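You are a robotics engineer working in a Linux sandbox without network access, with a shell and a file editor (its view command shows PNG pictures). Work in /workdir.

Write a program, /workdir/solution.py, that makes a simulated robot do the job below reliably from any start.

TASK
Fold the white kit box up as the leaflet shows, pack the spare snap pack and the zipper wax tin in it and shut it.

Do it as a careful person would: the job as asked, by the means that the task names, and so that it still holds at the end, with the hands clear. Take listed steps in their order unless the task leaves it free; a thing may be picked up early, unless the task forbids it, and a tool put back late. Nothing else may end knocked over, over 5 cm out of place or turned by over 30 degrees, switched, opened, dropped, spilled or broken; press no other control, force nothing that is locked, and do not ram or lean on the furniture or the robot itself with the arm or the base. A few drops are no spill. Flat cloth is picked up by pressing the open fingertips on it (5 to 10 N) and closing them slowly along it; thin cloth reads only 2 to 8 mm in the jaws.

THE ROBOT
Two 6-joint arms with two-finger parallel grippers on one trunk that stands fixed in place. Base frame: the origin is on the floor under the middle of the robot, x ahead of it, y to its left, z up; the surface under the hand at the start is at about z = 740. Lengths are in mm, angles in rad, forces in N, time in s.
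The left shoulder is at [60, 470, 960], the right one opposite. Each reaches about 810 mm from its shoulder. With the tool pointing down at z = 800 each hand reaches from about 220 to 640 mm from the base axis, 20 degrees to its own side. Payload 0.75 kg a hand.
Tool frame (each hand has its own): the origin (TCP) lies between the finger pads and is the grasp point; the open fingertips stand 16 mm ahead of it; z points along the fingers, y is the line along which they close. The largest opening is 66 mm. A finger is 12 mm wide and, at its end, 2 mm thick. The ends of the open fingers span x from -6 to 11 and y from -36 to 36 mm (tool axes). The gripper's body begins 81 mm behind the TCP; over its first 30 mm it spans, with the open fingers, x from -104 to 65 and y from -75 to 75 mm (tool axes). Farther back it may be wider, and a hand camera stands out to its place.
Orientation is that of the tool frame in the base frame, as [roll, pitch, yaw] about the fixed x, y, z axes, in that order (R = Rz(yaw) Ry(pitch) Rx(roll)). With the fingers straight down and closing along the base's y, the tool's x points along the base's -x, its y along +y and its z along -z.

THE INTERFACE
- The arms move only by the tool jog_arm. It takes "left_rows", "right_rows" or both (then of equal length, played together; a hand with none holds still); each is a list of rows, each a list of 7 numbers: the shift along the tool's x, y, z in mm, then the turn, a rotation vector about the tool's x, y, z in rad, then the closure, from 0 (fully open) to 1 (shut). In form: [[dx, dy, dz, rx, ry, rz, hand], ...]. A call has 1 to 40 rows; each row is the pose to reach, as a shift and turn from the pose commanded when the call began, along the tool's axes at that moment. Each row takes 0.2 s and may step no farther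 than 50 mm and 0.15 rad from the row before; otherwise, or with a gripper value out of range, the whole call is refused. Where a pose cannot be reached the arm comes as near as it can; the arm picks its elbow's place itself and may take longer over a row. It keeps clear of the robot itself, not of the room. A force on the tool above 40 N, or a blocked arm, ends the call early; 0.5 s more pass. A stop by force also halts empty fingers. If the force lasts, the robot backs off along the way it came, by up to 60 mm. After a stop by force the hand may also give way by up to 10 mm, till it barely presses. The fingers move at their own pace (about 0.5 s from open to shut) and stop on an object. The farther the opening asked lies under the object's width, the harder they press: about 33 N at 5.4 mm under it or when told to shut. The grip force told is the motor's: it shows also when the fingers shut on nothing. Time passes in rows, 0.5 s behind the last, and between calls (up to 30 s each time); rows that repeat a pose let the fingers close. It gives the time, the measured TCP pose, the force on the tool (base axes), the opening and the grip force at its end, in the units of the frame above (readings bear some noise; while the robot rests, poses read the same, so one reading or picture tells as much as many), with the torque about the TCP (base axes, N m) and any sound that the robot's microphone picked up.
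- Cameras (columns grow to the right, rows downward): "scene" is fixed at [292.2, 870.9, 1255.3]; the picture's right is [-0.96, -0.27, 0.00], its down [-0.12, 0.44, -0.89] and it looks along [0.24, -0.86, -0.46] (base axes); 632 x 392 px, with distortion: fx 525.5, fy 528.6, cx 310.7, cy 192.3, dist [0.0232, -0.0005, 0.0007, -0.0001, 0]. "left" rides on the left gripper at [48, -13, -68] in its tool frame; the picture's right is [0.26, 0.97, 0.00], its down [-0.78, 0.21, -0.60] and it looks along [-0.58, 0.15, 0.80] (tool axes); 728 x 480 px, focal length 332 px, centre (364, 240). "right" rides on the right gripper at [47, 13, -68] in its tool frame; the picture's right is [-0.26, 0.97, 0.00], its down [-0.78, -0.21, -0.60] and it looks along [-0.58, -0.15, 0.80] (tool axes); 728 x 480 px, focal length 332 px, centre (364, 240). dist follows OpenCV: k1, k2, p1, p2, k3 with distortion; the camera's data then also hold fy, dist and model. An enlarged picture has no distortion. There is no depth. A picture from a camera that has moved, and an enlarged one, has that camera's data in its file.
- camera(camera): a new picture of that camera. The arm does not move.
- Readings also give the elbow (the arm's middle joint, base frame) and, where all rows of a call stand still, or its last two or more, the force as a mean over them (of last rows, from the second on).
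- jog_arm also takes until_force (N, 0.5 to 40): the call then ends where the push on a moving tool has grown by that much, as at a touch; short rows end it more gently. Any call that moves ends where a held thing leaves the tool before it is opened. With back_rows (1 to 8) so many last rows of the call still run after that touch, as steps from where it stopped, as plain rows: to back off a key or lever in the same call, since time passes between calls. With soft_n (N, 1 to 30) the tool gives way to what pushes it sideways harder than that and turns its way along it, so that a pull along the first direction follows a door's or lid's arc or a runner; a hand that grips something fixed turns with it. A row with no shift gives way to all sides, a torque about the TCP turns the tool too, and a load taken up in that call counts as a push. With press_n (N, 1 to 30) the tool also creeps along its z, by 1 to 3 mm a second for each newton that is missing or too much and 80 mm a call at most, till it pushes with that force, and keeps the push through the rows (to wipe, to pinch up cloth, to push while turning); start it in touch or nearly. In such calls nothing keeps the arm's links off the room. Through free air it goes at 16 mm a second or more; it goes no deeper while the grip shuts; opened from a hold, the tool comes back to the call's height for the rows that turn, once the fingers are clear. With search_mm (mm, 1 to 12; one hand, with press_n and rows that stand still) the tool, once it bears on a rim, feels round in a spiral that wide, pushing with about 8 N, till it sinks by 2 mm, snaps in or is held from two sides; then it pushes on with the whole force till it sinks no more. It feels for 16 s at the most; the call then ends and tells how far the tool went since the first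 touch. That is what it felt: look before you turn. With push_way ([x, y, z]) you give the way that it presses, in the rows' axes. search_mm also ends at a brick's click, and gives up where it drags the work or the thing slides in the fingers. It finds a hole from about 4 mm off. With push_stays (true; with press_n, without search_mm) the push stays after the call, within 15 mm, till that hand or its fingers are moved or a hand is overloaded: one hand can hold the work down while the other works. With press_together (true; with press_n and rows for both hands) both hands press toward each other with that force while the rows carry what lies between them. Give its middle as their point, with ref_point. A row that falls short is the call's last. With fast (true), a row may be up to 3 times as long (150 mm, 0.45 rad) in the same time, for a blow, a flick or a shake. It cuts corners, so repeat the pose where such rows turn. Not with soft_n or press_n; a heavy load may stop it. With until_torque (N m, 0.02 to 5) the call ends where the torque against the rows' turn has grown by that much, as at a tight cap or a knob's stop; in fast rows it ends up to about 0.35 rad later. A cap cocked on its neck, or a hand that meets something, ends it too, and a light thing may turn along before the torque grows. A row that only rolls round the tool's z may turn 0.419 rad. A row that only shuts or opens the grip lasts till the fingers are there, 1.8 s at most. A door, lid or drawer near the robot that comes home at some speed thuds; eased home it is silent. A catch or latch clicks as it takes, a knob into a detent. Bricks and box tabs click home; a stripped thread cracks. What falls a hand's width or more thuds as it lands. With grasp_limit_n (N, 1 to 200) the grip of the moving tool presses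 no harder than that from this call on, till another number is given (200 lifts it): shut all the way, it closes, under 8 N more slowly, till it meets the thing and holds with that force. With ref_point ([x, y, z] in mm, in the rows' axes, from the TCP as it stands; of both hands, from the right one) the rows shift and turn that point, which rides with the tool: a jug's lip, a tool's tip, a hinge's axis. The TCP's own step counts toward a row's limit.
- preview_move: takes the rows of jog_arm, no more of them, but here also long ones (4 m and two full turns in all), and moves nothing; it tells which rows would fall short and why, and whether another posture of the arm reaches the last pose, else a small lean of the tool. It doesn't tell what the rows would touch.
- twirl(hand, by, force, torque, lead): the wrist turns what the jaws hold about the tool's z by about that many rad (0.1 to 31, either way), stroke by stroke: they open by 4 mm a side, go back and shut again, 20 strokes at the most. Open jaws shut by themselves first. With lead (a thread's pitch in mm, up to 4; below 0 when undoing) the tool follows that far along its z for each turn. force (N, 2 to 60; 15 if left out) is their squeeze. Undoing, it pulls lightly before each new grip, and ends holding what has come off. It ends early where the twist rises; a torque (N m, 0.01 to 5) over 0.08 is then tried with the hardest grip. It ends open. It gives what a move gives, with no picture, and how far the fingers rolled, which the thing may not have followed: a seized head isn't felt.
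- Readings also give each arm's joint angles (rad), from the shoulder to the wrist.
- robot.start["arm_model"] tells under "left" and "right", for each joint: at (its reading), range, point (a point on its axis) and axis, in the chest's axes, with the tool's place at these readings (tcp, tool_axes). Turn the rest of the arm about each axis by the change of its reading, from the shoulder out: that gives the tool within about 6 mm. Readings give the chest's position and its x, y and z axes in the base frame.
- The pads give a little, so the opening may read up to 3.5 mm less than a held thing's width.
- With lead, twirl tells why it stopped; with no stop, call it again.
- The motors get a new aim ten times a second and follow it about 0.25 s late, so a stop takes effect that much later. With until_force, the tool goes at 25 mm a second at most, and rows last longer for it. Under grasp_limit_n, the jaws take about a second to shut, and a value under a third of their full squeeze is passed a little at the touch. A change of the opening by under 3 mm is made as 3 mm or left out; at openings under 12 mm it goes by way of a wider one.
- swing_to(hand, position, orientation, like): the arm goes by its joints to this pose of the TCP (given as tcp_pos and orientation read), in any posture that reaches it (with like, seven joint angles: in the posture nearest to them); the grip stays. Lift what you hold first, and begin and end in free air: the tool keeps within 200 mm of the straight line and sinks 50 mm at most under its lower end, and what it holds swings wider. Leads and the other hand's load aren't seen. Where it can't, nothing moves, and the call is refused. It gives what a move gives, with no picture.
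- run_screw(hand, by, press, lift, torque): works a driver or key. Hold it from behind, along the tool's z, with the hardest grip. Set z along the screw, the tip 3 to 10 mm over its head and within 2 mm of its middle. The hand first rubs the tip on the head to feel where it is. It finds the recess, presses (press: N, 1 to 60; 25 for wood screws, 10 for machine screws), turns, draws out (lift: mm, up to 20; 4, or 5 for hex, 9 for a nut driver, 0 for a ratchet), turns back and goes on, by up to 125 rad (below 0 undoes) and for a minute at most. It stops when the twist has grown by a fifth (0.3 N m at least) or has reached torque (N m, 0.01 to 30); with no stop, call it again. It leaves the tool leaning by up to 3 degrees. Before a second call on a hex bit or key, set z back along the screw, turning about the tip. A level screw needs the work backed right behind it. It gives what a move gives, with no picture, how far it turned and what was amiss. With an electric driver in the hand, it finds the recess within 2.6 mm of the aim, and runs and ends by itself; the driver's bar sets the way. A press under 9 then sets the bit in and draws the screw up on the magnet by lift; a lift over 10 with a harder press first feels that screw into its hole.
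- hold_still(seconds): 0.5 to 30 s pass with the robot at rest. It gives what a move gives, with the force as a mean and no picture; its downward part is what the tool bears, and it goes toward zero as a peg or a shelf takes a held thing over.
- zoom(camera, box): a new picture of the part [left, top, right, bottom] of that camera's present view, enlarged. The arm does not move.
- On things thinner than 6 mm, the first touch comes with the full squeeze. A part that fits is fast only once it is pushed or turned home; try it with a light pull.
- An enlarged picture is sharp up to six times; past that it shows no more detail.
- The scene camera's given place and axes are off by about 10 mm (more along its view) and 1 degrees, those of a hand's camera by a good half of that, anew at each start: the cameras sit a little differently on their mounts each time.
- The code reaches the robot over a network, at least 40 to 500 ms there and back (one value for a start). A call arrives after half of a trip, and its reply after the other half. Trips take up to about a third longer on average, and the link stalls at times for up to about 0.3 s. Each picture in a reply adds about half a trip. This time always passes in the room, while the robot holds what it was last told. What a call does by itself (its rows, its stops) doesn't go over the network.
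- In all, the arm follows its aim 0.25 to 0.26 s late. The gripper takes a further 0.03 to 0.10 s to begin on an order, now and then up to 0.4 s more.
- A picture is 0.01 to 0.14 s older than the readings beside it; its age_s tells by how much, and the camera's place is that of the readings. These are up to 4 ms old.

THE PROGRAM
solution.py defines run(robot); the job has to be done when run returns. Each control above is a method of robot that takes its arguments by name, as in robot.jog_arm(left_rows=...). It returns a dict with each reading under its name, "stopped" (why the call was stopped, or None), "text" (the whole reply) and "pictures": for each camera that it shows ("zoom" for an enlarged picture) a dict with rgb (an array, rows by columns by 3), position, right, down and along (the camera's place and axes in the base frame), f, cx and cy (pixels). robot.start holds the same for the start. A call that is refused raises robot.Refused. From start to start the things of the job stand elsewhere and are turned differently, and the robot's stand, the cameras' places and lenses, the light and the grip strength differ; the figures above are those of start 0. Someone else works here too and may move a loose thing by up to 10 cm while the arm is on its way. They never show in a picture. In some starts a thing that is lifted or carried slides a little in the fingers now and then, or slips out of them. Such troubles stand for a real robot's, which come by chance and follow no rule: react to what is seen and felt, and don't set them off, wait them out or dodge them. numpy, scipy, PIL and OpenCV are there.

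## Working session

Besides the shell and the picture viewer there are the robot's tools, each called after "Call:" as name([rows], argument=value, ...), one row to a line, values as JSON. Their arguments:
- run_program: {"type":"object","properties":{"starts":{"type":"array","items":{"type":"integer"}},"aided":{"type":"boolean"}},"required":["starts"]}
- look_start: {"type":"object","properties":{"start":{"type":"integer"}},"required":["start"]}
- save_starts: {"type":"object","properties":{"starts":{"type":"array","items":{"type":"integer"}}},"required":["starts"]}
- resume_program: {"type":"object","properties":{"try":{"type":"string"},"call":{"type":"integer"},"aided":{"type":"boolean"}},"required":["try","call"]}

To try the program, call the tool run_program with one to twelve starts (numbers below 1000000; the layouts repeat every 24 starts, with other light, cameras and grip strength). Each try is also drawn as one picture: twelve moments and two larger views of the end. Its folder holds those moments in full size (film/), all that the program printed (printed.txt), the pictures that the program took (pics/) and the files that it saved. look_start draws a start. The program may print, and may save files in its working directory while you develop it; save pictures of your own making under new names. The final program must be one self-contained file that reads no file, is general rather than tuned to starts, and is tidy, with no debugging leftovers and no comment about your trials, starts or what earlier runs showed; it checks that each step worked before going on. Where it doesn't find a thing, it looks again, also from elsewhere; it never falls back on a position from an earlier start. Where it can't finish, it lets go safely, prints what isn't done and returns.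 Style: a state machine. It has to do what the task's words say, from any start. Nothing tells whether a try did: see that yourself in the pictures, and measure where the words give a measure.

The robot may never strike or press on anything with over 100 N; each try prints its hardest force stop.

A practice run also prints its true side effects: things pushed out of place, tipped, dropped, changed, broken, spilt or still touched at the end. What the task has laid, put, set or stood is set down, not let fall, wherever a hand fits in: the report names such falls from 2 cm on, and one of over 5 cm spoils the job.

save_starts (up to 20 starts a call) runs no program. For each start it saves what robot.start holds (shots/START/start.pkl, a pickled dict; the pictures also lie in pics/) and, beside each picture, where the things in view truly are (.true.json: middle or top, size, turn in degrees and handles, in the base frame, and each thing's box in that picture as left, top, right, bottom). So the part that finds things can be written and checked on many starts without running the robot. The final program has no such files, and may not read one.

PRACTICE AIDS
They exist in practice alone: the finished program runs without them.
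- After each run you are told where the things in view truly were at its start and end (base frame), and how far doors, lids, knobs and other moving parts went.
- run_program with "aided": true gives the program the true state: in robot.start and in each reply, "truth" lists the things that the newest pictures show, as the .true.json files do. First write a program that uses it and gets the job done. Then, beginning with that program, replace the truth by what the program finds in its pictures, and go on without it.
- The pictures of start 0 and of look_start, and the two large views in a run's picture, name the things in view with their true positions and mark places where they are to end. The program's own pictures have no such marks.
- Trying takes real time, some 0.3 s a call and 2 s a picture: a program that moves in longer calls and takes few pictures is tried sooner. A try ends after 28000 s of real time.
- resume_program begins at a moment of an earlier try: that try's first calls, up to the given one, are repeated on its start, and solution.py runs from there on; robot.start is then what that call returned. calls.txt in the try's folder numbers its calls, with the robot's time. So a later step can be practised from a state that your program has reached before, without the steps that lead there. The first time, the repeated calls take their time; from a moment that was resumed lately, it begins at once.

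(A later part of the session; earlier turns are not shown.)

```bash
cd /workdir; cat src/sight.py src/calib.py src/space.py src/room.py
```

```text
from motion import *
from card import *
from scipy.ndimage import map_coordinates
from scipy.optimize import least_squares
# ---8<---
# ---------------------------------------------------------------- pictures

MOUNT = {hand: pose(axes([-0.5766, e * 0.1527, 0.8026], x=[e * 0.256, 0.9666, 0]), [47.6, -e * 12.65, -67])
         for hand, e in zip(HANDS, (1, -1))}
FINGER_OUTLINE = np.array([[16.2, 9.2, -14], [8.15, 2, 16], [8.15, 0, 16], [-1.25, -0.2, 16], [-12.4, 3, -14]])


class View:
    """A picture without distortion. told is its camera's pose as the robot gave it, eye the best one known."""

    def __init__(self, picture, camera, tool=None):
        self.camera, self.tool = camera, tool
        self.focus = np.array([picture["f"], picture.get("fy", picture["f"])], float)
        self.centre = np.array([picture["cx"], picture["cy"]], float)
        self.rgb = np.asarray(picture["rgb"])
        if picture.get("dist") is not None:
            lens = np.array([[self.focus[0], 0, self.centre[0]], [0, self.focus[1], self.centre[1]], [0, 0, 1]])
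            self.rgb = cv2.undistort(self.rgb, lens, np.array(picture["dist"], float))
        R = Rotation.from_matrix(np.column_stack([picture["right"], picture["down"], picture["along"]])).as_matrix()
        self.eye = self.told = pose(R, picture["position"])
        self.size = np.array(self.rgb.shape[1::-1])
        self.smooth = cv2.GaussianBlur(self.rgb.astype("f4"), (0, 0), 0.8)
        self.white = np.percentile(self.smooth[..., 2], 92)
        dark = (self.smooth.max(-1) < 0.33 * self.white).astype("u1")
        self.hidden = cv2.dilate(cv2.morphologyEx(dark, cv2.MORPH_OPEN, np.ones((9, 9))), np.ones((9, 9)))

    def project(self, points):
        q = apply(inv(self.eye), points)
        return np.where(q[..., 2:] > 20, self.centre + self.focus * q[..., :2] / np.maximum(q[..., 2:], 20), -1e4)

    def holds(self, pixels, margin=3):
        return ((pixels > margin) & (pixels < self.size - 1 - margin)).all(-1)

    def colours(self, points):
        """The colours seen at a grid of points, and which of them lie in the picture."""
        pixels = self.project(points).astype("f4")
        return cv2.remap(self.smooth, pixels[..., 0], pixels[..., 1], cv2.INTER_LINEAR), self.holds(pixels)


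def grid(xs, ys, z):
    return lift(np.stack(np.meshgrid(xs, ys, indexing="ij"), -1), z)


def skew(v):
    return np.array([[0, -v[2], v[1]], [v[2], 0, -v[0]], [-v[1], v[0], 0]])


def spread(arm, mm, rad):
    """Covariance of a shift and turn about the origin, for a doubt of mm and rad about the point at arm."""
    carry = np.block([[np.eye(3), skew(arm)], [np.zeros((3, 3)), np.eye(3)]])
    return carry @ np.diag(np.r_[np.ones(3) * mm, np.ones(3) * rad] ** 2) @ carry.T


def nudged(T, step):
    return pose(rot(step[3:6]) @ T[:3, :3], T[:3, 3] + step[:3])


def offset(A, B):
    """The shift and turn that take pose B to pose A."""
    return np.r_[A[:3, 3] - B[:3, 3], rotvec(A[:3, :3] @ B[:3, :3].T)]


def find_edges(view, shade, points, along, outward, reach):
    """Looks across model edges, up to reach pixels, for the steepest fall of shade toward their outside.

    Gives where one was found, how many pixels off it is, and the pixels that a shift of each point is worth.
    """
    pixels = view.project(points)
    tangent = view.project(points + 0.1 * along) - pixels
    normal = np.column_stack([tangent[:, 1], -tangent[:, 0]]) / (np.linalg.norm(tangent, axis=1)[:, None] + 1e-9)
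    normal *= np.sign((normal * (view.project(points + 0.1 * outward) - pixels)).sum(1))[:, None]
    steps = np.arange(-reach - 2, reach + 2.1, 0.5)
    lines = (pixels[:, None] + normal[:, None] * steps[:, None]).transpose(2, 0, 1)[::-1]
    profile = map_coordinates(shade, lines, order=1, cval=np.nan)
    fall, steps = np.nan_to_num(profile[:, :-4] - profile[:, 4:]), steps[2:-2]
    rows = np.arange(len(points))
    best = np.argmax(fall * np.exp(-0.5 * (steps / (0.8 * reach)) ** 2), 1).clip(1, len(steps) - 2)
    for _ in range(2):
        best = (best - 1 + np.argmax([fall[rows, best + k] for k in (-1, 0, 1)], 0)).clip(1, len(steps) - 2)
    before, peak, after = (fall[rows, best + k] for k in (-1, 0, 1))
    off = steps[best] + 0.5 * (0.5 * (before - after) / np.minimum(before - 2 * peak + after, -1e-6)).clip(-1, 1)
    q = apply(inv(view.eye), points)
    depth = np.maximum(q[:, 2:], 20)
    worth = np.column_stack([normal, -(normal * q[:, :2]).sum(1) / depth[:, 0]]) * view.focus[0] / depth
    seen = view.holds(pixels) & np.isfinite(profile[:, len(steps) // 2 + 2])
    return seen, seen & (peak > 0.11) & (before > 0) & (after > 0), off, worth @ view.eye[:3, :3].T


def robust_step(J, off, reach, prior, gone):
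    """The step that best explains the offsets, given the prior information and the way gone so far."""
    step, noise = np.zeros(len(gone)), max(reach, 3) / 2
    for _ in range(8):
        weight = 1 / (1 + ((off - J @ step) / (0.4 * noise)) ** 2) ** 2 / noise ** 2
        information = J.T @ (J * weight[:, None])
        step = np.linalg.solve(information + prior, J.T @ (weight * off) - prior @ gone)
    return step, information


def edge_samples():
    """Points along all edges of the panels, as rows of panel index, u, v, direction and outward normal."""
    rows = []
    outlines = [(k, SIDES[name]) for k, name in enumerate(PANELS)]
    for k, (corners, lengths, along, normal) in outlines + [(0, sides_of(slot)) for slot in SLOTS]:
        for corner, length, t, n in zip(corners, lengths, along, normal):
            rows += [[k, *(corner + t * d), *t, *n] for d in np.arange(2, length - 1.9, 3.5)]
    return np.array(rows)


SAMPLES = edge_samples()
IN_SLOT = (SAMPLES[:, 0] == 0) & (np.abs(SAMPLES[:, 1:3]) < [66, 63]).all(1)


def outline_of(box, eye):
    """Those edge points of the box behind which the eye sees something other than card."""
    frames = box.frames()
    owner = SAMPLES[:, 0].astype(int)
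    T = np.array(list(frames.values()))[owner]
    facing = np.sign(((eye - T[:, :3, 3]) * T[:, :3, 2]).sum(1))

    def turned(vectors):
        return np.einsum("nij,nj->ni", T[:, :3, :2], vectors)
    points = turned(SAMPLES[:, 1:3]) + T[:, :3, 3] + T[:, :3, 2] * (HALF_CARD * facing)[:, None]
    along, outward = turned(SAMPLES[:, 3:5]), turned(SAMPLES[:, 5:7])
    beyond = [first_hit(frames, eye, points + d * outward) for d in (0.6, 2)]
    keep = (first_hit(frames, eye, points - outward) == owner) & (IN_SLOT | (beyond[0] < 0) & (beyond[1] < 0))
    return frames, owner[keep], points[keep], along[keep], outward[keep]


class Fit:
    """Fits the box to the edges in a view. doubt is the covariance of its pose, loose that of creases in degrees."""

    def __init__(self, view, box, doubt, loose=None, mm=25):
        loose = loose or {}
        prior = np.diag(np.r_[np.zeros(6), [(d * RAD) ** -2 for d in loose.values()]])
        prior[:6, :6] = np.linalg.inv(doubt)
        shade = np.where(view.hidden, np.nan, view.smooth[..., 2] / view.white)
        moved = [[k for k, name in enumerate(PANELS) if name in carried_by(crease)] for crease in loose]
        gone = np.zeros(len(prior))
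        reach = mm * view.focus[0] / np.linalg.norm(box.T[:3, 3] - view.eye[:3, 3])
        for reach in [reach * 0.72 ** k for k in range(12) if reach * 0.72 ** k > 3] + [3, 3]:
            frames, owner, points, along, outward = outline_of(box, view.eye[:3, 3])
            seen, found, off, worth = find_edges(view, shade, points, along, outward, reach)
            columns = [worth, np.cross(points - box.T[:3, 3], worth)]
            for crease, panels in zip(loose, moved):
                T, (_, point, axis, _) = frames[crease], PANELS[crease]
                swing = np.cross(T[:3, :2] @ axis, points - apply(T, lift(point)))
                columns.append(((worth * swing).sum(1) * np.isin(owner, panels))[:, None])
            step, self.information = robust_step(np.hstack(columns)[found], off[found], reach, prior, gone)
            gone += step
            box = Box(nudged(box.T, step), box.angles | {c: box.angles[c] + d / RAD for c, d in zip(loose, step[6:])})
        self.view, self.box, self.eye = view, box, view.eye
        self.matched = found & (np.abs(off) < 1.5)
        self.owner, self.seen = owner, seen
        self.count, self.share = self.matched.sum(), self.matched.sum() / max(seen.sum(), 1)


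def fit_fingers(views, gap):
    """Where a hand's fingers show up in its camera: the tool's pose as seen, and the information on it."""
    view = copy.copy(views[0])
    view.eye = MOUNT[view.camera]
    shade = -np.percentile([v.smooth.mean(-1) / v.white for v in views], 80, axis=0)
    points, along, outward = [], [], []
    for s in (-1, 1):
        corners = (FINGER_OUTLINE + Y * gap / 2) * [1, s, 1]
        for a, b in zip(corners, corners[1:]):
            for d in np.arange(1, np.linalg.norm(b - a) - 0.9, 1.2):
                points.append(a + unit(b - a) * d)
                along.append(unit(b - a))
                outward.append(unit(points[-1] - (corners[0] + corners[-1] + 2 * corners[2] + corners[3]) / 5))
    points, along, outward = map(np.array, (points, along, outward))
    T, gone, prior = np.eye(4), np.zeros(6), np.linalg.inv(spread(view.eye[:3, 3], 7, 0.007))
    for reach in (70, 55, 40, 28, 18, 12, 8, 5, 3, 3):
        seen, found, off, worth = find_edges(view, shade, apply(T, points), along, outward, reach)
        J = np.hstack([worth, np.cross(apply(T, points) - T[:3, 3], worth)])
        step, information = robust_step(J[found], off[found], reach, prior, gone)
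        T, gone = nudged(T, step), gone + step
    return T, information, (found & (np.abs(off) < 2)).mean()


def search_box(view, box):
    """Likely places of the box in a view, best first, by matching its shape to the table as seen from above."""
    cell, half = 5.0, 80
    xs, ys = np.arange(-250, 1100, cell), np.arange(-800, 900, cell)
    colours, seen = view.colours(grid(xs, ys, TABLE))
    pale = np.log(colours[..., 2] + 10) * 2 - np.log(colours[..., 0] + 10)
    pale = np.where(seen, pale - np.median(pale[seen]), 0).astype("f4")
    eye, found = view.eye[:3, 3], []
    for yaw in range(-180, 180, 6):
        card = np.zeros((2 * half + 1,) * 2, "u1")
        for name, T in Box.at(*box.T[:2, 3], yaw, box.angles).frames().items():
            corners = apply(T, lift(SIDES[name][0]))
            shadow = eye + (corners - eye) * ((TABLE - eye[2]) / (corners[:, 2:] - eye[2])) - box.T[:3, 3]
            cv2.fillConvexPoly(card, np.round(shadow[:, 1::-1] / cell + half).astype("i4"), 1)
        rim = cv2.dilate(card, np.ones((9, 9))) - card
        border = card - cv2.erode(card, np.ones((9, 9)))
        shape = 0.5 * card / card.sum() + 0.5 * border / border.sum() - rim / rim.sum()
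        score = cv2.matchTemplate(pale, shape.astype("f4"), cv2.TM_CCORR)
        i, j = np.unravel_index(score.argmax(), score.shape)
        found.append((score.max(), xs[i + half], ys[j + half], yaw))
    return [Box.at(*place, box.angles) for _, *place in sorted(found, reverse=True)]
from sight import *
# ---8<---
# ---------------------------------------------------------------- calibration

JOINT_DOUBT = np.array([0.018, 0.018, 0.022, 0.04, 0.04, 0.04])
MOUNT_DOUBT = np.array([6, 6, 6, 0.006, 0.006, 0.006])
SCENE_DOUBT = np.array([12, 12, 12, 0.018, 0.018, 0.018])
PLACE_DOUBT = np.array([300, 300, 60])


def whitener(information, extra):
    weak = np.diag([1e-4] * 3 + [1.0] * 3)
    return np.linalg.cholesky(np.linalg.inv(np.linalg.inv(information[:6, :6] + weak) + extra)).T


class Calibration:
    """Finds the joints' offsets and the cameras' true places from views of the flat blank and of the fingers."""

    def __init__(self, scene):
        self.scene = scene.told
        self.doubt = np.concatenate([JOINT_DOUBT, MOUNT_DOUBT] * 2 + [SCENE_DOUBT])
        self.errors = np.zeros(30)
        self.fits, self.fingers = [], {}

    def offsets(self, hand, errors=None):
        """The errors of a hand's joint readings and of its camera's mount."""
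        errors = self.errors if errors is None else errors
        return errors[:24].reshape(2, 2, 6)[HANDS.index(hand)]

    def eye(self, view, errors=None):
        errors = self.errors if errors is None else errors
        if view.camera == "scene":
            return nudged(self.scene, errors[24:30]) @ inv(self.scene) @ view.told
        joint, mount = self.offsets(view.camera, errors)
        return forward(view.camera, view.tool + joint) @ nudged(MOUNT[view.camera], mount)

    def solve(self, box):
        """Uses the fits, which all show the blank lying near the given place, and gives its true place."""
        weights = [whitener(fit.information, spread(fit.eye[:3, 3] - fit.box.T[:3, 3], 0.8, 0.003)
                            * (0.02 if fit.view.camera == "scene" else 1)) for fit in self.fits]
        fingers = [(hand, T, whitener(information, spread(np.zeros(3), 0.5, 0.02)))
                   for hand, (T, information) in self.fingers.items()]
        guess = np.r_[box.T[:2, 3], box.yaw]

        def misfit(x):
            errors, T = x[:30] * self.doubt, Box.at(*(guess + x[30:] * PLACE_DOUBT)).T
            parts = [x]
            for fit, W in zip(self.fits, weights):
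                parts.append(W @ offset(fit.eye @ inv(self.eye(fit.view, errors)) @ T, fit.box.T))
            for hand, seen, W in fingers:
                parts.append(W @ offset(MOUNT[hand] @ inv(nudged(MOUNT[hand], self.offsets(hand, errors)[1])), seen))
            return np.concatenate(parts)
        x = least_squares(misfit, np.r_[self.errors / self.doubt, np.zeros(3)], method="lm").x
        result = least_squares(misfit, x, loss="soft_l1", f_scale=2, max_nfev=6)
        self.errors = result.x[:30] * self.doubt
        self.misfits = np.linalg.norm(result.fun[33:].reshape(-1, 6), axis=1)
        return Box.at(*(guess + result.x[30:] * PLACE_DOUBT))
from calib import *
from scipy.spatial import ConvexHull
import functools, itertools
# ---8<---
# ---------------------------------------------------------------- the hands' shape and the room they need

STAND = (188.0, 842.0)


def block(*spans):
    return np.array(list(itertools.product(*spans)), float)


def thinned(points, cell):
    return points[np.unique(np.round(points / cell), axis=0, return_index=True)[1]]


@functools.cache
def hand_shape(hand, gap):
    """A hand as convex parts, in its tool frame: points on their surface, their planes, and each part's first plane."""
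    finger = np.vstack([block(x, y, [TIP - depth]) for depth, x, y in (
        (0, (-3, 8), (0, 2)), (62, (-26, 30), (4.5, 26)), (72, (-26, 30), (5, 27.5)), (97, (-18, 22), (6, 27.5)))])
    eye = MOUNT[hand][1, 3]
    parts = [(finger + Y * gap / 2) * [1, s, 1] for s in (-1, 1)] + [
        block((-20, 22), (-75, 75), (-103, -75)), block((-35, 35), (-45, 45), (-104, -96)),
        block((40, 66), (eye - 13, eye + 13), (-90, -63)), block((-38, 25), (-28, 28), (-230, -104)),
        np.vstack([block((-108, -60), (-22, 22), (-135, -90)), block((-60, -20), (-12, 12), (-150, -125))])]
    points, planes = [], []
    for part in parts:
        hull = ConvexHull(part)
        planes.append(np.unique(hull.equations.round(4), axis=0))
        for a, b, c in part[hull.simplices]:
            n = int(max(map(np.linalg.norm, (b - a, c - a, c - b))) / 8) + 1
            points += [a + (b - a) * i / n + (c - a) * j / n for i in range(n + 1) for j in range(n + 1 - i)]
    return np.vstack(parts + [thinned(np.array(points), 10)]), np.vstack(planes), np.cumsum([0] + list(map(len, planes)))[:-1]


def hand_points(hand, step):
    return apply(step.T, hand_shape(hand, 6 * round(step.gap / 6))[0])


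def clearance(hand, step, points):
    """About how far the points are from the hand, up to 60 mm."""
    _, planes, firsts = hand_shape(hand, 6 * round(step.gap / 6))
    points = apply(inv(step.T), points)
    points = points[(np.abs(points - [-20, 0, -105]) < [150, 135, 185]).all(1)]
    if not len(points):
        return 60.0
    return min(60.0, np.maximum.reduceat(points @ planes[:, :3].T + planes[:, 3], firsts, axis=1).min())


def arm_line(hand, step):
    """Points on the middle line of the forearm and the wrist."""
    _, points, T = chain(hand, joints(hand, step.T))
    return np.vstack([np.linspace(points[2], points[4], 10), np.linspace(points[4], apply(T, -110 * Z), 4)])


class Sweep:
    """The room that an arm passes through, and other points for the other arm to keep away from."""

    def __init__(self, hand, steps, *others):
        self.hand = OTHER[hand]
        steps = steps[:1] + between({hand: steps}, 20, 0.2)[hand]
        self.points = np.vstack([thinned(np.vstack([hand_points(hand, step) for step in steps]), 9), *others])
        self.line = thinned(np.vstack([arm_line(hand, step) for step in steps]), 15)

    def leaves(self, step):
        """The room that is left to the other arm at a step."""
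        apart = np.linalg.norm(arm_line(self.hand, step)[:, None] - self.line, axis=-1).min()
        return min(apart - 100, clearance(self.hand, step, self.points))


def panel_points(name):
    corners, lengths, along, _ = SIDES[name]
    rim = [corner + t * d for corner, length, t in zip(corners, lengths, along) for d in np.arange(0, length, 5)]
    face = grid(*(np.arange(low + 5, high, 10) for low, high in zip(corners.min(0), corners.max(0))), 0).reshape(-1, 3)
    return np.vstack([lift(rim), face[within(name, face)]])


PANEL_POINTS = {name: panel_points(name) for name in PANELS}


def standing(box, without=()):
    """Points on the parts of the box that rise from the table."""
    points = np.vstack([apply(T, PANEL_POINTS[name]) for name, T in box.frames().items() if name not in without])
    return points[points[:, 2] > TABLE + 8]


def pointing(heading, pitch, roll):
    """The tool's axes when it points along the heading, pitch degrees downward; at roll 0 its camera is underneath."""
    return rot(Z * heading * RAD) @ rot(Y * (90 + pitch) * RAD) @ rot(Z * roll * RAD)


def holding(R, local, point):
    """The pose with axes R that brings a point of the tool to a point in the room."""
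    return pose(R, np.asarray(point, float) - R @ np.asarray(local, float))


def fingertip(R, point):
    """The shut fingers, resting with their lowest corner at the point's height."""
    low = (block((-3, 8), (-2, 2), [0]) @ R.T)
    return Step(holding(R, TIP * Z + R.T @ low[low[:, 2] < low[:, 2].min() + 0.6].mean(0), point), 0.0)


def blade(R, point, behind, gap=OPEN):
    """The open hand with the tip of one finger at the point: the one that lies toward behind."""
    return Step(holding(R, [2.5, math.copysign(gap / 2 + 1, R[:, 1] @ behind), TIP], point), gap)


def heading_of(vector):
    return math.atan2(vector[1], vector[0]) / RAD
from space import *
from scipy import ndimage
# ---8<---
# ---------------------------------------------------------------- the table

class Room:
    """The free strip of the table, between its near edge and whatever stands at its back."""

    def __init__(self, view, box):
        cell = 3.0
        points = grid(np.arange(0, 950, cell), np.arange(-520, 700, cell), TABLE)
        colours, seen = view.colours(points)
        flat = apply(inv(box.T), points)
        card = np.any([within(name, flat, 6) for name in PANELS], 0)
        logs = np.log(colours + 8)
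        look = np.stack([logs[..., 0] - logs[..., 2], logs[..., 0] - logs[..., 1], logs.mean(-1)], -1)
        around = ndimage.binary_dilation(card, iterations=14) & ~card & seen
        unlike = look - np.median(look[around], 0)
        wood = np.exp(-0.5 * ((unlike / [0.14, 0.08, 0.4]) ** 2).sum(-1))
        middle = box.point(0, 50)[:2]
        usable = seen & ~card & (np.linalg.norm(points[..., :2] - middle, axis=-1) < 450)
        best = -np.inf
        for angle in np.arange(-70, 70.1, 1.0) * RAD:
            inward = np.array([math.cos(angle), math.sin(angle)])
            bins = (((points[usable][:, :2] - middle) @ inward + 450) / cell).astype(int)
            count = np.bincount(bins, minlength=300)
            mean = np.bincount(bins, wood[usable], 300) / np.maximum(count, 40)
            rise = sum(np.roll(mean, -k) - np.roll(mean, k + 1) for k in (0, 0, 1, 1, 2, 3, 5, 8))[50:140]
            if rise.max() > best:
                best, self.inward = rise.max(), inward
                self.edge = middle @ inward + (rise.argmax() + 50) * cell - 450
        depth = self.depth(points)
        pale = seen & ~card & (unlike[..., 0] < -0.25) & (unlike[..., 2] > -0.15) & (depth > self.depth(middle))
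        pale = ndimage.binary_opening(pale, np.ones((3, 3))) & (np.linalg.norm(points[..., :2] - middle, axis=-1) < 420)
        labels, _ = ndimage.label(pale)
        large = np.bincount(labels.ravel())[labels] * cell ** 2 > 5000
        self.back = np.percentile(depth[pale & large], 0.1) if (pale & large).any() else 400.0

    def depth(self, points):
        """How far in from the table's edge the points lie."""
        return np.asarray(points)[..., :2] @ self.inward - self.edge
```

```bash
cd /workdir; cat src/rig.py src/dev3.py src/ops.py mock.py solution.py
```

```text
from room import *
# ---8<---
# ---------------------------------------------------------------- moving and looking

HOLD, SLIDE = 13.0, 10.0
PARKED = {hand: Step(holding(pointing(-e * 45, 80, 0), TIP * Z, [330, e * 220, 980]), OPEN) for hand, e in zip(HANDS, (1, -1))}


class Stuck(Exception):
    """A step cannot be done, or did not work."""


class Rig(Arms):
    """The two arms and the cameras, with what is known of the table and the box."""

    obstacles = np.empty((0, 3))

    # -- looking

    def picture(self, camera):
        picture = self.take(self.robot.camera(camera=camera))["pictures"][camera]
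        view = View(picture, camera, self[camera].q if camera in HANDS else None)
        view.eye = self.calibration.eye(view)
        return view

    def close_up(self, points, margin=25):
        """An enlarged picture of the points from the scene camera."""
        self.scene.eye = self.calibration.eye(self.scene)
        pixels = self.scene.project(points)
        low, high = pixels.min(0) - margin, pixels.max(0) + margin
        frame = np.r_[low, high].clip(0, np.tile(self.scene.size, 2))
        view = View(self.take(self.robot.zoom(camera="scene", box=[int(c) for c in frame]))["pictures"]["zoom"], "scene")
        view.eye = self.calibration.eye(view)
        return view

    def viewpoints(self, hand, count):
        """Poses that show the flat blank to a hand's camera from very different postures of the arm."""
        poses, other = [], Sweep(OTHER[hand], [self[OTHER[hand]].step])
        for far in (220, 300, 380, 460):
            for u, v, turn, pitch, roll in itertools.product(
                    (-40, 40), (-50, 50, 130), (-60, -30, 0, 30, 60), (55, 70, 85), (0, 60, -60, 110, -110)):
                target = self.box.point(u, v)
                R = pointing(heading_of(target - SHOULDER[hand]) + turn, pitch, roll)
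                step = Step(holding(R, apply(MOUNT[hand], far * Z), target), OPEN)
                if (R @ MOUNT[hand][:3, 2])[2] < -0.6 and tip_of(step.T)[2] > TABLE + 95 and self[hand].spare(step.T) > 0.12:
                    if self.roomy(hand, step, 45) and other.leaves(step) > 50:
                        poses.append((joints(hand, step.T), step))
            if far >= 300 and len(poses) > 40:
                break
        chosen = [min(poses, key=lambda p: np.linalg.norm(p[0] - self[hand].q))]
        while len(chosen) < count:
            chosen.append(max(poses, key=lambda p: min(np.linalg.norm((p[0] - c[0]) * [3, 2, 2, 1, 1, 0.5]) for c in chosen)))
        return [step for _, step in min(itertools.permutations(chosen), key=lambda order: np.abs(np.diff(
            [self[hand].q, *(q for q, _ in order), self[hand].q], axis=0)).max(1).sum())]

    def fit_blank(self, view, box, mm):
        doubt = spread(view.eye[:3, 3] - box.T[:3, 3], 10, 0.04) + np.diag([15, 15, 0.1, 0.001, 0.001, 0.05]) ** 2
        return Fit(view, box, doubt, mm=mm)

    def calibrate(self):
        self.scene = View(self.robot.start["pictures"]["scene"], "scene")
        self.calibration = calibration = Calibration(self.scene)
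        guess = search_box(self.scene, Box(pose(p=TABLE * Z)))[0]
        calibration.fits = [self.fit_blank(self.scene, guess, 25)]
        self.box = calibration.solve(guess)
        self.scene.eye = calibration.eye(self.scene)
        self.room = Room(self.scene, self.box)
        self.park(*HANDS)
        calibration.fits = [self.fit_blank(self.close_up(self.box.corners()), self.box, 10)]
        for hand in HANDS:
            views = []
            for step in self.viewpoints(hand, 4):
                self.travel(**{hand: step})
                views.append(self.picture(hand))
                fit = self.fit_blank(views[-1], self.box, 50)
                if fit.share > 0.7 and fit.count > 90:
                    calibration.fits.append(fit)
                    self.box = calibration.solve(self.box)
            calibration.fingers[hand] = fit_fingers(views, self[hand].gap)[:2]
            self.park(hand)
        self.box = calibration.solve(self.box)
        for hand in HANDS:
            self[hand].offset = calibration.offsets(hand)[0]
        self.scene.eye = calibration.eye(self.scene)
        self.room = Room(self.scene, self.box)

    # -- moving through free air

    def roomy(self, hand, step, margin=8):
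        """Whether the hand keeps off the table, the robot's stand and what stands behind the box."""
        points = apply(step.T, hand_shape(hand, 6 * round(step.gap / 6))[0][:88])
        if points[32:, 2].min() < TABLE + margin or ((points[:, 0] < STAND[0]) & (points[:, 2] < STAND[1])).any():
            return False
        if points[:, 2].min() < TABLE - 2:
            tips, roots = points[:32].reshape(2, 4, 4, 3).swapaxes(0, 1)[:2]
            fingers = np.linspace(tips, roots, 25)
            if self.room.depth(fingers[fingers[..., 2] < TABLE + 1]).max() > -6:
                return False
        return self.room.depth(points).max() < self.room.back - margin and clearance(hand, step, self.obstacles) > margin

    def allowed(self, hand, steps):
        return all(self[hand].spare(step.T) > 0 and self.roomy(hand, step) for step in steps)

    def above(self, hand, step):
        """The same pose, high enough to pass over the box."""
        height = max(self.box.corners()[:, 2].max(), TABLE + 25) + 25
        return step.shifted(Z * max(0, height - hand_points(hand, step)[:, 2].min()))

    def route(self, hand, start, goal, straight):
        """A way over the box that turns the wrist evenly in its joints; straight keeps the fingertips on a line."""
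        a, b = joints(hand, start.T), joints(hand, goal.T)
        steps = []
        for t in np.linspace(0, 1, math.ceil(np.abs(b - a).max() / 0.1) + 2)[1:-1]:
            step = Step(forward(hand, a + (b - a) * t), goal.gap)
            steps.append(self.above(hand, step.shifted(straight * (tip_of(blend(start.T, goal.T, t)) - tip_of(step.T)))))
        return steps + [goal]

    def best_route(self, hand, goal, others):
        """The way to the goal that leaves the most room to the other arm at its given steps, and that room."""
        start, taken = self[hand].step, Sweep(OTHER[hand], others)

        def room(way):
            turns = np.abs(np.diff([joints(hand, step.T) for step in [start] + way], axis=0)).max()
            return min(25, *map(taken.leaves, way)) - 50 * (turns > 0.3 or not self.allowed(hand, way[:-1]))
        best = (-np.inf, None)
        for straight in (1, 0.5, 0, None):
            way = (self.route(hand, start, goal, straight) if straight is not None else
                   self.route(hand, start, PARKED[hand], 0) + self.route(hand, PARKED[hand], goal, 0))
            best = max(best, (room(way), way), key=lambda option: option[0])
            if best[0] >= 25:
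                break
        return best

    def travel(self, **goals):
        """Takes the hands to the goals, together if they have the room, else one after the other."""
        plans = {}
        for first in goals:
            second = OTHER[first]
            room, way = self.best_route(first, goals[first], [self[second].step])
            if second not in goals:
                plans[room] = [{first: way}]
                continue
            more, last = self.best_route(second, goals[second], [self[first].step] + way)
            if min(room, more) > 15:
                plans = {room: [{first: way, second: last}]}
                break
            more, last = self.best_route(second, goals[second], [goals[first]])
            plans[min(room, more)] = [{first: way}, {second: last}]
        for ways in plans[max(plans)]:
            count = max(map(len, ways.values()))
            if not self.move(230, True, **{hand: way + way[-1:] * (count - len(way)) for hand, way in ways.items()}):
                raise Stuck("an arm was stopped on its way")

    def rise(self, *hands):
        self.move(120, True, **{hand: [self.above(hand, self[hand].step.shifted(Z))] for hand in hands})

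    def park(self, *hands):
        self.rise(*hands)
        self.travel(**{hand: PARKED[hand] for hand in hands})

    def approach(self, **goals):
        """Goes over the box to the goals and down to them."""
        self.rise(*goals)
        self.travel(**{hand: self.above(hand, goal) for hand, goal in goals.items()})
        if not self.place(100, **{hand: [goal] for hand, goal in goals.items()}):
            raise Stuck("a hand met something on its way down")

    # -- pressing on the card

    def press(self, force=HOLD, **steps):
        self.approach(**{hand: step.shifted(10 * Z) for hand, step in steps.items()})
        self.move(30, **{hand: [step, Step(step.T, step.gap, -force * Z)] for hand, step in steps.items()})

    def release(self, *hands):
        self.move(40, **{hand: [self[hand].step.shifted(0 * Z), self[hand].step.shifted(10 * Z)] for hand in hands})

    def holder(self, hand, spots, taken):
        """The best way for a hand to press on one of the spots, which are given best first."""
        options = []
        for (k, spot), turn, pitch, roll in itertools.product(
                enumerate(spots), (0, -30, 30, -60, 60), (85, 75, 66, 58, 50, 42, 34), (0, 90, -90, 180)):
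            options.append((k * 3 + (85 - pitch) / 4 + abs(turn) / 30, spot, turn, pitch, roll))
        best = (-np.inf, None)
        for _, spot, turn, pitch, roll in sorted(options, key=lambda option: option[0]):
            if self.room.depth(spot) < 15:
                continue
            step = fingertip(pointing(heading_of(spot - SHOULDER[hand]) + turn, pitch, roll), spot)
            if self.allowed(hand, [step, step.shifted(90 * Z)]):
                room = taken.leaves(step)
                if room > best[0]:
                    best = (room, step)
                if room > 12:
                    break
        if best[0] < 6:
            raise Stuck("no room for the holding hand")
        return best[1]

    # -- sliding the box over the table

    def kept_on_table(self, box):
        """The box, shifted so that it keeps off the back of the table and does not tip over its edge."""
        corners = box.corners()
        shift = min(0, self.room.back - 8 - self.room.depth(corners).max())
        shift = max(shift, 35 - self.room.depth(box.point(0, 45)),
                    (STAND[0] - 3 - corners[corners[:, 2] > TABLE + 30, 0].min(initial=1e3)) / self.room.inward[0])
        return Box(pose(p=lift(self.room.inward) * shift) @ box.T, box.angles)

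    def slide_path(self, goal):
        pivot = pose(p=45 * Y)
        a, b = self.box.T @ pivot, goal.T @ pivot
        count = math.ceil(max(np.linalg.norm(a[:3, 3] - b[:3, 3]) / 25, np.linalg.norm(offset(a, b)[3:]) / 0.15))
        path = [self.box]
        for t in np.linspace(0, 1, count + 1)[1:]:
            T = pose(blend(a, b, t)[:3, :3], blend(a, b, min(1, 1.6 * t))[:3, 3])
            path.append(self.kept_on_table(Box(T @ inv(pivot), self.box.angles)))
        return path

    def sliders(self, path):
        """Ways for both hands to keep a fingertip on the card while it follows the path; None if there are none."""
        probes = [path[k] for k in sorted({round(t) for t in np.linspace(0, len(path) - 1, 4)})]
        walls = [standing(box) for box in probes]
        spots = self.box.flat_spots()

        def steps(hand, boxes, spot, pitch, roll):
            points = [box.point(*spot, 2 * HALF_CARD) for box in boxes]
            return [fingertip(pointing(heading_of(p - SHOULDER[hand]), pitch, roll), p) for p in points]

        def options(hand):
            for spot in spots:
                if min(self.room.depth(box.point(*spot)) for box in probes) < 15:
                    continue
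                for roll in (0, 90, -90, 180):
                    for pitch in (82, 72, 62, 52):
                        way = steps(hand, probes, spot, pitch, roll)
                        if self.allowed(hand, way) and all(clearance(hand, *pair) > 6 for pair in zip(way, walls)):
                            yield way, (spot, pitch, roll)
                            break

        def worth(pair):
            (_, (a, pitch_a, _)), (_, (b, pitch_b, _)) = pair
            return min(math.dist(a, b), 320) + min(pitch_a, pitch_b)
        for (left, one), (right, two) in sorted(itertools.product(*map(options, HANDS)), key=worth, reverse=True):
            if math.dist(one[0], two[0]) > (170 if len(path) > 3 else 90) and all(
                    Sweep("left", [a]).leaves(b) > 18 for a, b in zip(left[::-1], right[::-1])):
                return {"left": steps("left", path, *one), "right": steps("right", path, *two)}
        return None

    def slide(self, goal):
        """One stroke toward the goal, with a fingertip of each hand on the card."""
        path = self.slide_path(goal)
        while not (ways := self.sliders(path)):
            if len(path) <= 2:
                raise Stuck("the hands cannot reach the box together")
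            path = path[:max(2, len(path) * 2 // 3)]
        self.press(SLIDE, **{hand: way[0] for hand, way in ways.items()})
        self.move(60, **{hand: [Step(step.T, 0.0, -SLIDE * Z) for step in way[1:]] for hand, way in ways.items()})
        self.release(*HANDS)
        self.box = path[-1]
        self.park(*HANDS)

    def look(self, loose=None, mm=20):
        view = self.close_up(self.box.corners())
        fit = Fit(view, self.box, np.diag([mm, mm, 0.3, 0.002, 0.002, mm / 200]) ** 2, loose, mm)
        self.box = fit.box.level()
        return fit
from rig import *
from dev import extra
import pickle,time,os
np.set_printoptions(precision=1,suppress=True,linewidth=200)
NAMES={'front':'front wall','top':'wall top','inner':'inner wall','back':'back wall','lid':'lid','flap':'lid flap'}
for s,n in ((-1,'left'),(1,'right')):
    NAMES['side',s]=n+' side';NAMES['wing',s]=n+' lid wing';NAMES['ear',s,-1]=n+' front ear';NAMES['ear',s,1]=n+' back ear'
def short(k): return k if isinstance(k,str) else k[0][0]+''.join('-+'[x>0] for x in k[1:])
class DevMixin:
    truth=None;t=0;n=0;views=None;mock=False
    def take(s,r):
        super().take(r)
        if s.truth is None: s.truth={};s.views=[];s.n=-1
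        s.t=r.get('time_s',s.t);s.n+=1
        for t in r.get('truth') or []: s.truth[t['name'].replace('white kit box ','')]=t
        e=[l for l in extra(r) if l.strip()] if 'text' in r else []
        if e and 'time_s' in r and len(r.get('pictures') or [])<2: print('  !',s.n,[l[:160] for l in e])
        return r
    def true_angles(s): return {k:float(s.truth[n]['now']) for k,n in NAMES.items() if n in s.truth}
    def peek(s,tag='',use=True,fit=True):
        """picture + true angles; refit pose with them"""
        view=s.close_up(np.vstack([s.box.corners(),s.box.point(0,0,110)]));A=s.true_angles()
        if use and not s.mock: s.box=s.box.bent(A)
        o=''
        if fit and not s.mock:
            f=Fit(view,s.box.bent(A),np.diag([20,20,.3,.002,.002,.1])**2,None,20)
            if f.share<.45:
                g=search_box(s.picture('scene'),s.box.bent(A))[0];view=s.close_up(g.corners());f2=Fit(view,g,np.diag([20,20,.3,.002,.002,.1])**2,None,20);print('  searched',f.share,f2.share);f=max(f,f2,key=lambda f:f.share)
            d=offset(f.box.T,s.box.T)[[0,1,5]]/[1,1,RAD];s.box=Box(f.box.level().T,s.box.angles);o=f'moved {d} fit {f.share:.2f}'
        print(f'{tag} #{s.n} t={s.t:.0f}',' '.join(f'{short(k)}={v:.0f}' for k,v in A.items() if abs(v)>.9 and not(k[0] in('side','ear') and A.get('inner',0)>80 and abs(v-91)<3.5)),o,'tilt',s.truth['white kit box']['tilt'],'true-est',np.r_[np.array(s.truth['white kit box']['centre'][:2])-s.box.T[:2,3],(s.truth['white kit box']['yaw']-s.box.yaw+90)%180-90])
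        if not s.mock: pickle.dump(dict(tag=tag,view={k:v for k,v in view.__dict__.items() if k not in('smooth','hidden')},box=s.box.bent(A),hands={h:s[h].step for h in HANDS},n=s.n),open('peeks.pkl','ab'))
        return A
    def err(s,h,step,tag=''):
        print('   ',tag,h,'err',s[h].tip-tip_of(step.T),'F',s[h].force,'gap',s[h].gap)
    def save(s,tag):
        d={k:v for k,v in s.__dict__.items() if k not in('robot','reply','views')};pickle.dump(d,open(f'state_{tag}.pkl','wb'));print('saved',tag,'call',s.n)
    @classmethod
    def load(c,robot,path):
        s=c.__new__(c);s.__dict__.update(pickle.load(open(path,'rb')));s.robot=robot;s.views=[];s.reply=robot.start;return s
class Dev(DevMixin,Rig): pass
from dev3 import *
from craft import *
class Ops(DevMixin,Folder):
    def bring(b,goal,tol=10):
        for i in range(6):
            goal=b.kept_on_table(goal);d=offset(goal.T,b.box.T)
            if abs(d[:2]@b.room.inward)<tol and np.linalg.norm(d[:2])<30 and abs(d[5])<.08: break
            b.slide(goal);b.peek('slid')
        print('#at',b.box.T[:2,3],round(b.box.yaw),'depth',round(b.room.depth(b.box.T[:3,3])))
    def press(b,force=HOLD,**steps):
        if len(steps)==1:
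            for h,st in steps.items(): print('#holder',h,apply(inv(b.box.T),tip_of(st.T))[:2].round())
        super().press(force,**steps)
    def approach(b,**goals):
        for hand,g in goals.items():
            R=g.T[:3,:3];print('#to',hand,'heading',round(heading_of(R[:,2])),'pitch',round(math.asin(-R[2,2])/RAD),'cam',R[:,0],tip_of(g.T).round())
        super().approach(**goals)
    def carry(b,goal):
        print('#carry',goal.T[:2,3],round(goal.yaw));super().carry(goal)
    def look(b,*a,**k): b.peek('look')
    def probe(b,hand,step=None):
        keep=b.box;F=b[hand].force;b.peek('   probe',False,False);print('       gap',b[hand].gap,'F',F,'err',None if step is None else b[hand].tip-tip_of(step.T))
"""kinematic dry run: python mock.py start   (pictures are those of the start; Dev.mock=True; calibrate is skipped)"""
import sys,pickle,json,glob,runpy,copy; sys.path.insert(0,'/workdir/src')
from dev3 import *
import dev3,rig
class Refused(Exception):pass
class Fake:
    Refused=Refused
    def __init__(s,n):
        d=pickle.load(open(f'/workdir/shots/{n}/start.pkl','rb'));s.pics=d['pictures']
        s.truth=json.load(open(glob.glob(f'/workdir/shots/{n}/pics/*scene*.true.json')[0]))['things']
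        s.T={h:pose(Rotation.from_euler('xyz',d[h+'_orientation']).as_matrix(),d[h+'_tcp_pos']) for h in HANDS};s.gap={h:66. for h in HANDS};s.t=0;s.n=0
        s.start=dict(s.rep(),pictures=s.pics)
    def rep(s):
        r=dict(time_s=s.t,stopped=None,text='',truth=s.truth,pictures={})
        for h in HANDS:
            r.update({h+'_tcp_pos':s.T[h][:3,3].tolist(),h+'_orientation':Rotation.from_matrix(s.T[h][:3,:3]).as_euler('xyz').tolist(),h+'_finger_gap':max(s.gap[h],1.8),h+'_ft_force':[0,0,0],h+'_finger_force':0})
        return r
    def jog_arm(s,left_rows=None,right_rows=None,**k):
        rows={h:r for h,r in zip(HANDS,(left_rows,right_rows)) if r};T0=dict(s.T);s.n+=1;warn={}
        N=len(next(iter(rows.values())));assert 1<=N<=40
        for i in range(N):
            for h,r in rows.items():
                T=T0[h]@pose(rot(r[i][3:6]),r[i][:3]);D=inv(s.T[h])@T;assert 0<=r[i][6]<=1
                assert np.linalg.norm(D[:3,3])<=50 and np.linalg.norm(rotvec(D[:3,:3]))<=.15
                q0=joints(h,s.T[h]);s.T[h]=T;s.gap[h]=66*(1-r[i][6]);q=joints(h,T)
                if (q<JOINT_LOW).any() or (q>JOINT_HIGH).any() or np.abs(forward(h,q)-T).max()>.5 or np.abs(q-q0).max()>.6: warn[h+' limit']=q.round(2).tolist()
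                if q[4]<.12: warn[h+' singular']=q.round(2).tolist()
                p=hand_points(h,Step(T,s.gap[h]))
                if ((p[:,0]<182)&(p[:,2]<836)).any(): warn[h+' stand']=1
                if hasattr(Fake,'room') and Fake.room.depth(p).max()>Fake.room.back: warn[h+' back']=round(Fake.room.depth(p).max()-Fake.room.back)
            g=clearance('left',Step(s.T['left'],s.gap['left']),hand_points('right',Step(s.T['right'],s.gap['right'])))
            if g<warn.get('hands',5): warn['hands']=round(g,1)
        s.t+=N*.2+.5
        key=tuple(sorted(warn))
        if warn and key!=getattr(s,'last',None):
            import traceback;print('WARN call',s.n,warn,[f.name for f in traceback.extract_stack()[-7:-2]])
        if warn or s.n>getattr(s,'lastn',0)+3: s.last=key
        if warn: s.lastn=s.n
        return s.rep()
    def hold_still(s,seconds): s.t+=seconds;s.n+=1;return s.rep()
    def camera(s,camera): s.n+=1;return dict(stopped=None,text='taken',truth=s.truth,pictures={camera:s.pics[camera]})
    def zoom(s,camera,box): s.n+=1;return dict(stopped=None,text='taken',truth=s.truth,pictures={'zoom':s.pics[camera]})
import motion;motion.trailing=lambda h,T:(np.zeros(6),np.zeros(6));motion.STIFFNESS=motion.STIFFNESS*1e6
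DevMixin.mock=True;DevMixin.save=lambda s,t:None
def load(c,robot,path):
    s=c.__new__(c);s.__dict__.update(pickle.load(open(path,'rb')));s.robot=robot;s.views=[];s.reply=robot.start;Fake.room=s.room
    for h in HANDS: robot.T[h]=s[h].told;robot.gap[h]=s[h].gap;s[h].aim=Step(s[h].told,s[h].gap)
    return s
DevMixin.load=classmethod(load)
import builtins;P=builtins.print
builtins.print=lambda *x,**k:P(*x,**k) if 'file' in k or '-v' in sys.argv or (x and str(x[0]).startswith(('WARN','#'))) else None
for n in [int(a) for a in sys.argv[1:] if a!='-v'] or [20]:
    def calibrate(s):
        s.scene=View(s.robot.start['pictures']['scene'],'scene');s.calibration=Calibration(s.scene);s.calibration.misfits=0
        s.box=Box(pickle.load(open('/workdir/scenes.pkl','rb'))[n][1]);s.room=Fake.room=pickle.load(open('/workdir/rooms.pkl','rb'))[n];s.park(*HANDS)
        for h in HANDS:
            for st in s.viewpoints(h,4): s.travel(**{h:st})
            s.park(h)
    Rig.calibrate=calibrate
    F=Fake(n);t=time.time()
    try: runpy.run_path('/workdir/solution.py')['run'](F);P(n,'ok',F.n,'calls',round(F.t),'s; cpu',round(time.time()-t))
    except Stuck as e: P(n,'STUCK',e)
import sys; sys.path.insert(0,'/workdir/src')
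from ops import *
def run(robot):
    b=Ops.load(robot,'/workdir/runs/052_start15/state_L.pkl')
    b.turn_up('flap',184,8);b.peek();b.save('M')
    b.turn_up('back',97,4);b.peek();b.save('U')
    b.shut();b.peek();b.save('C')
    b.wait(10);b.peek()
```

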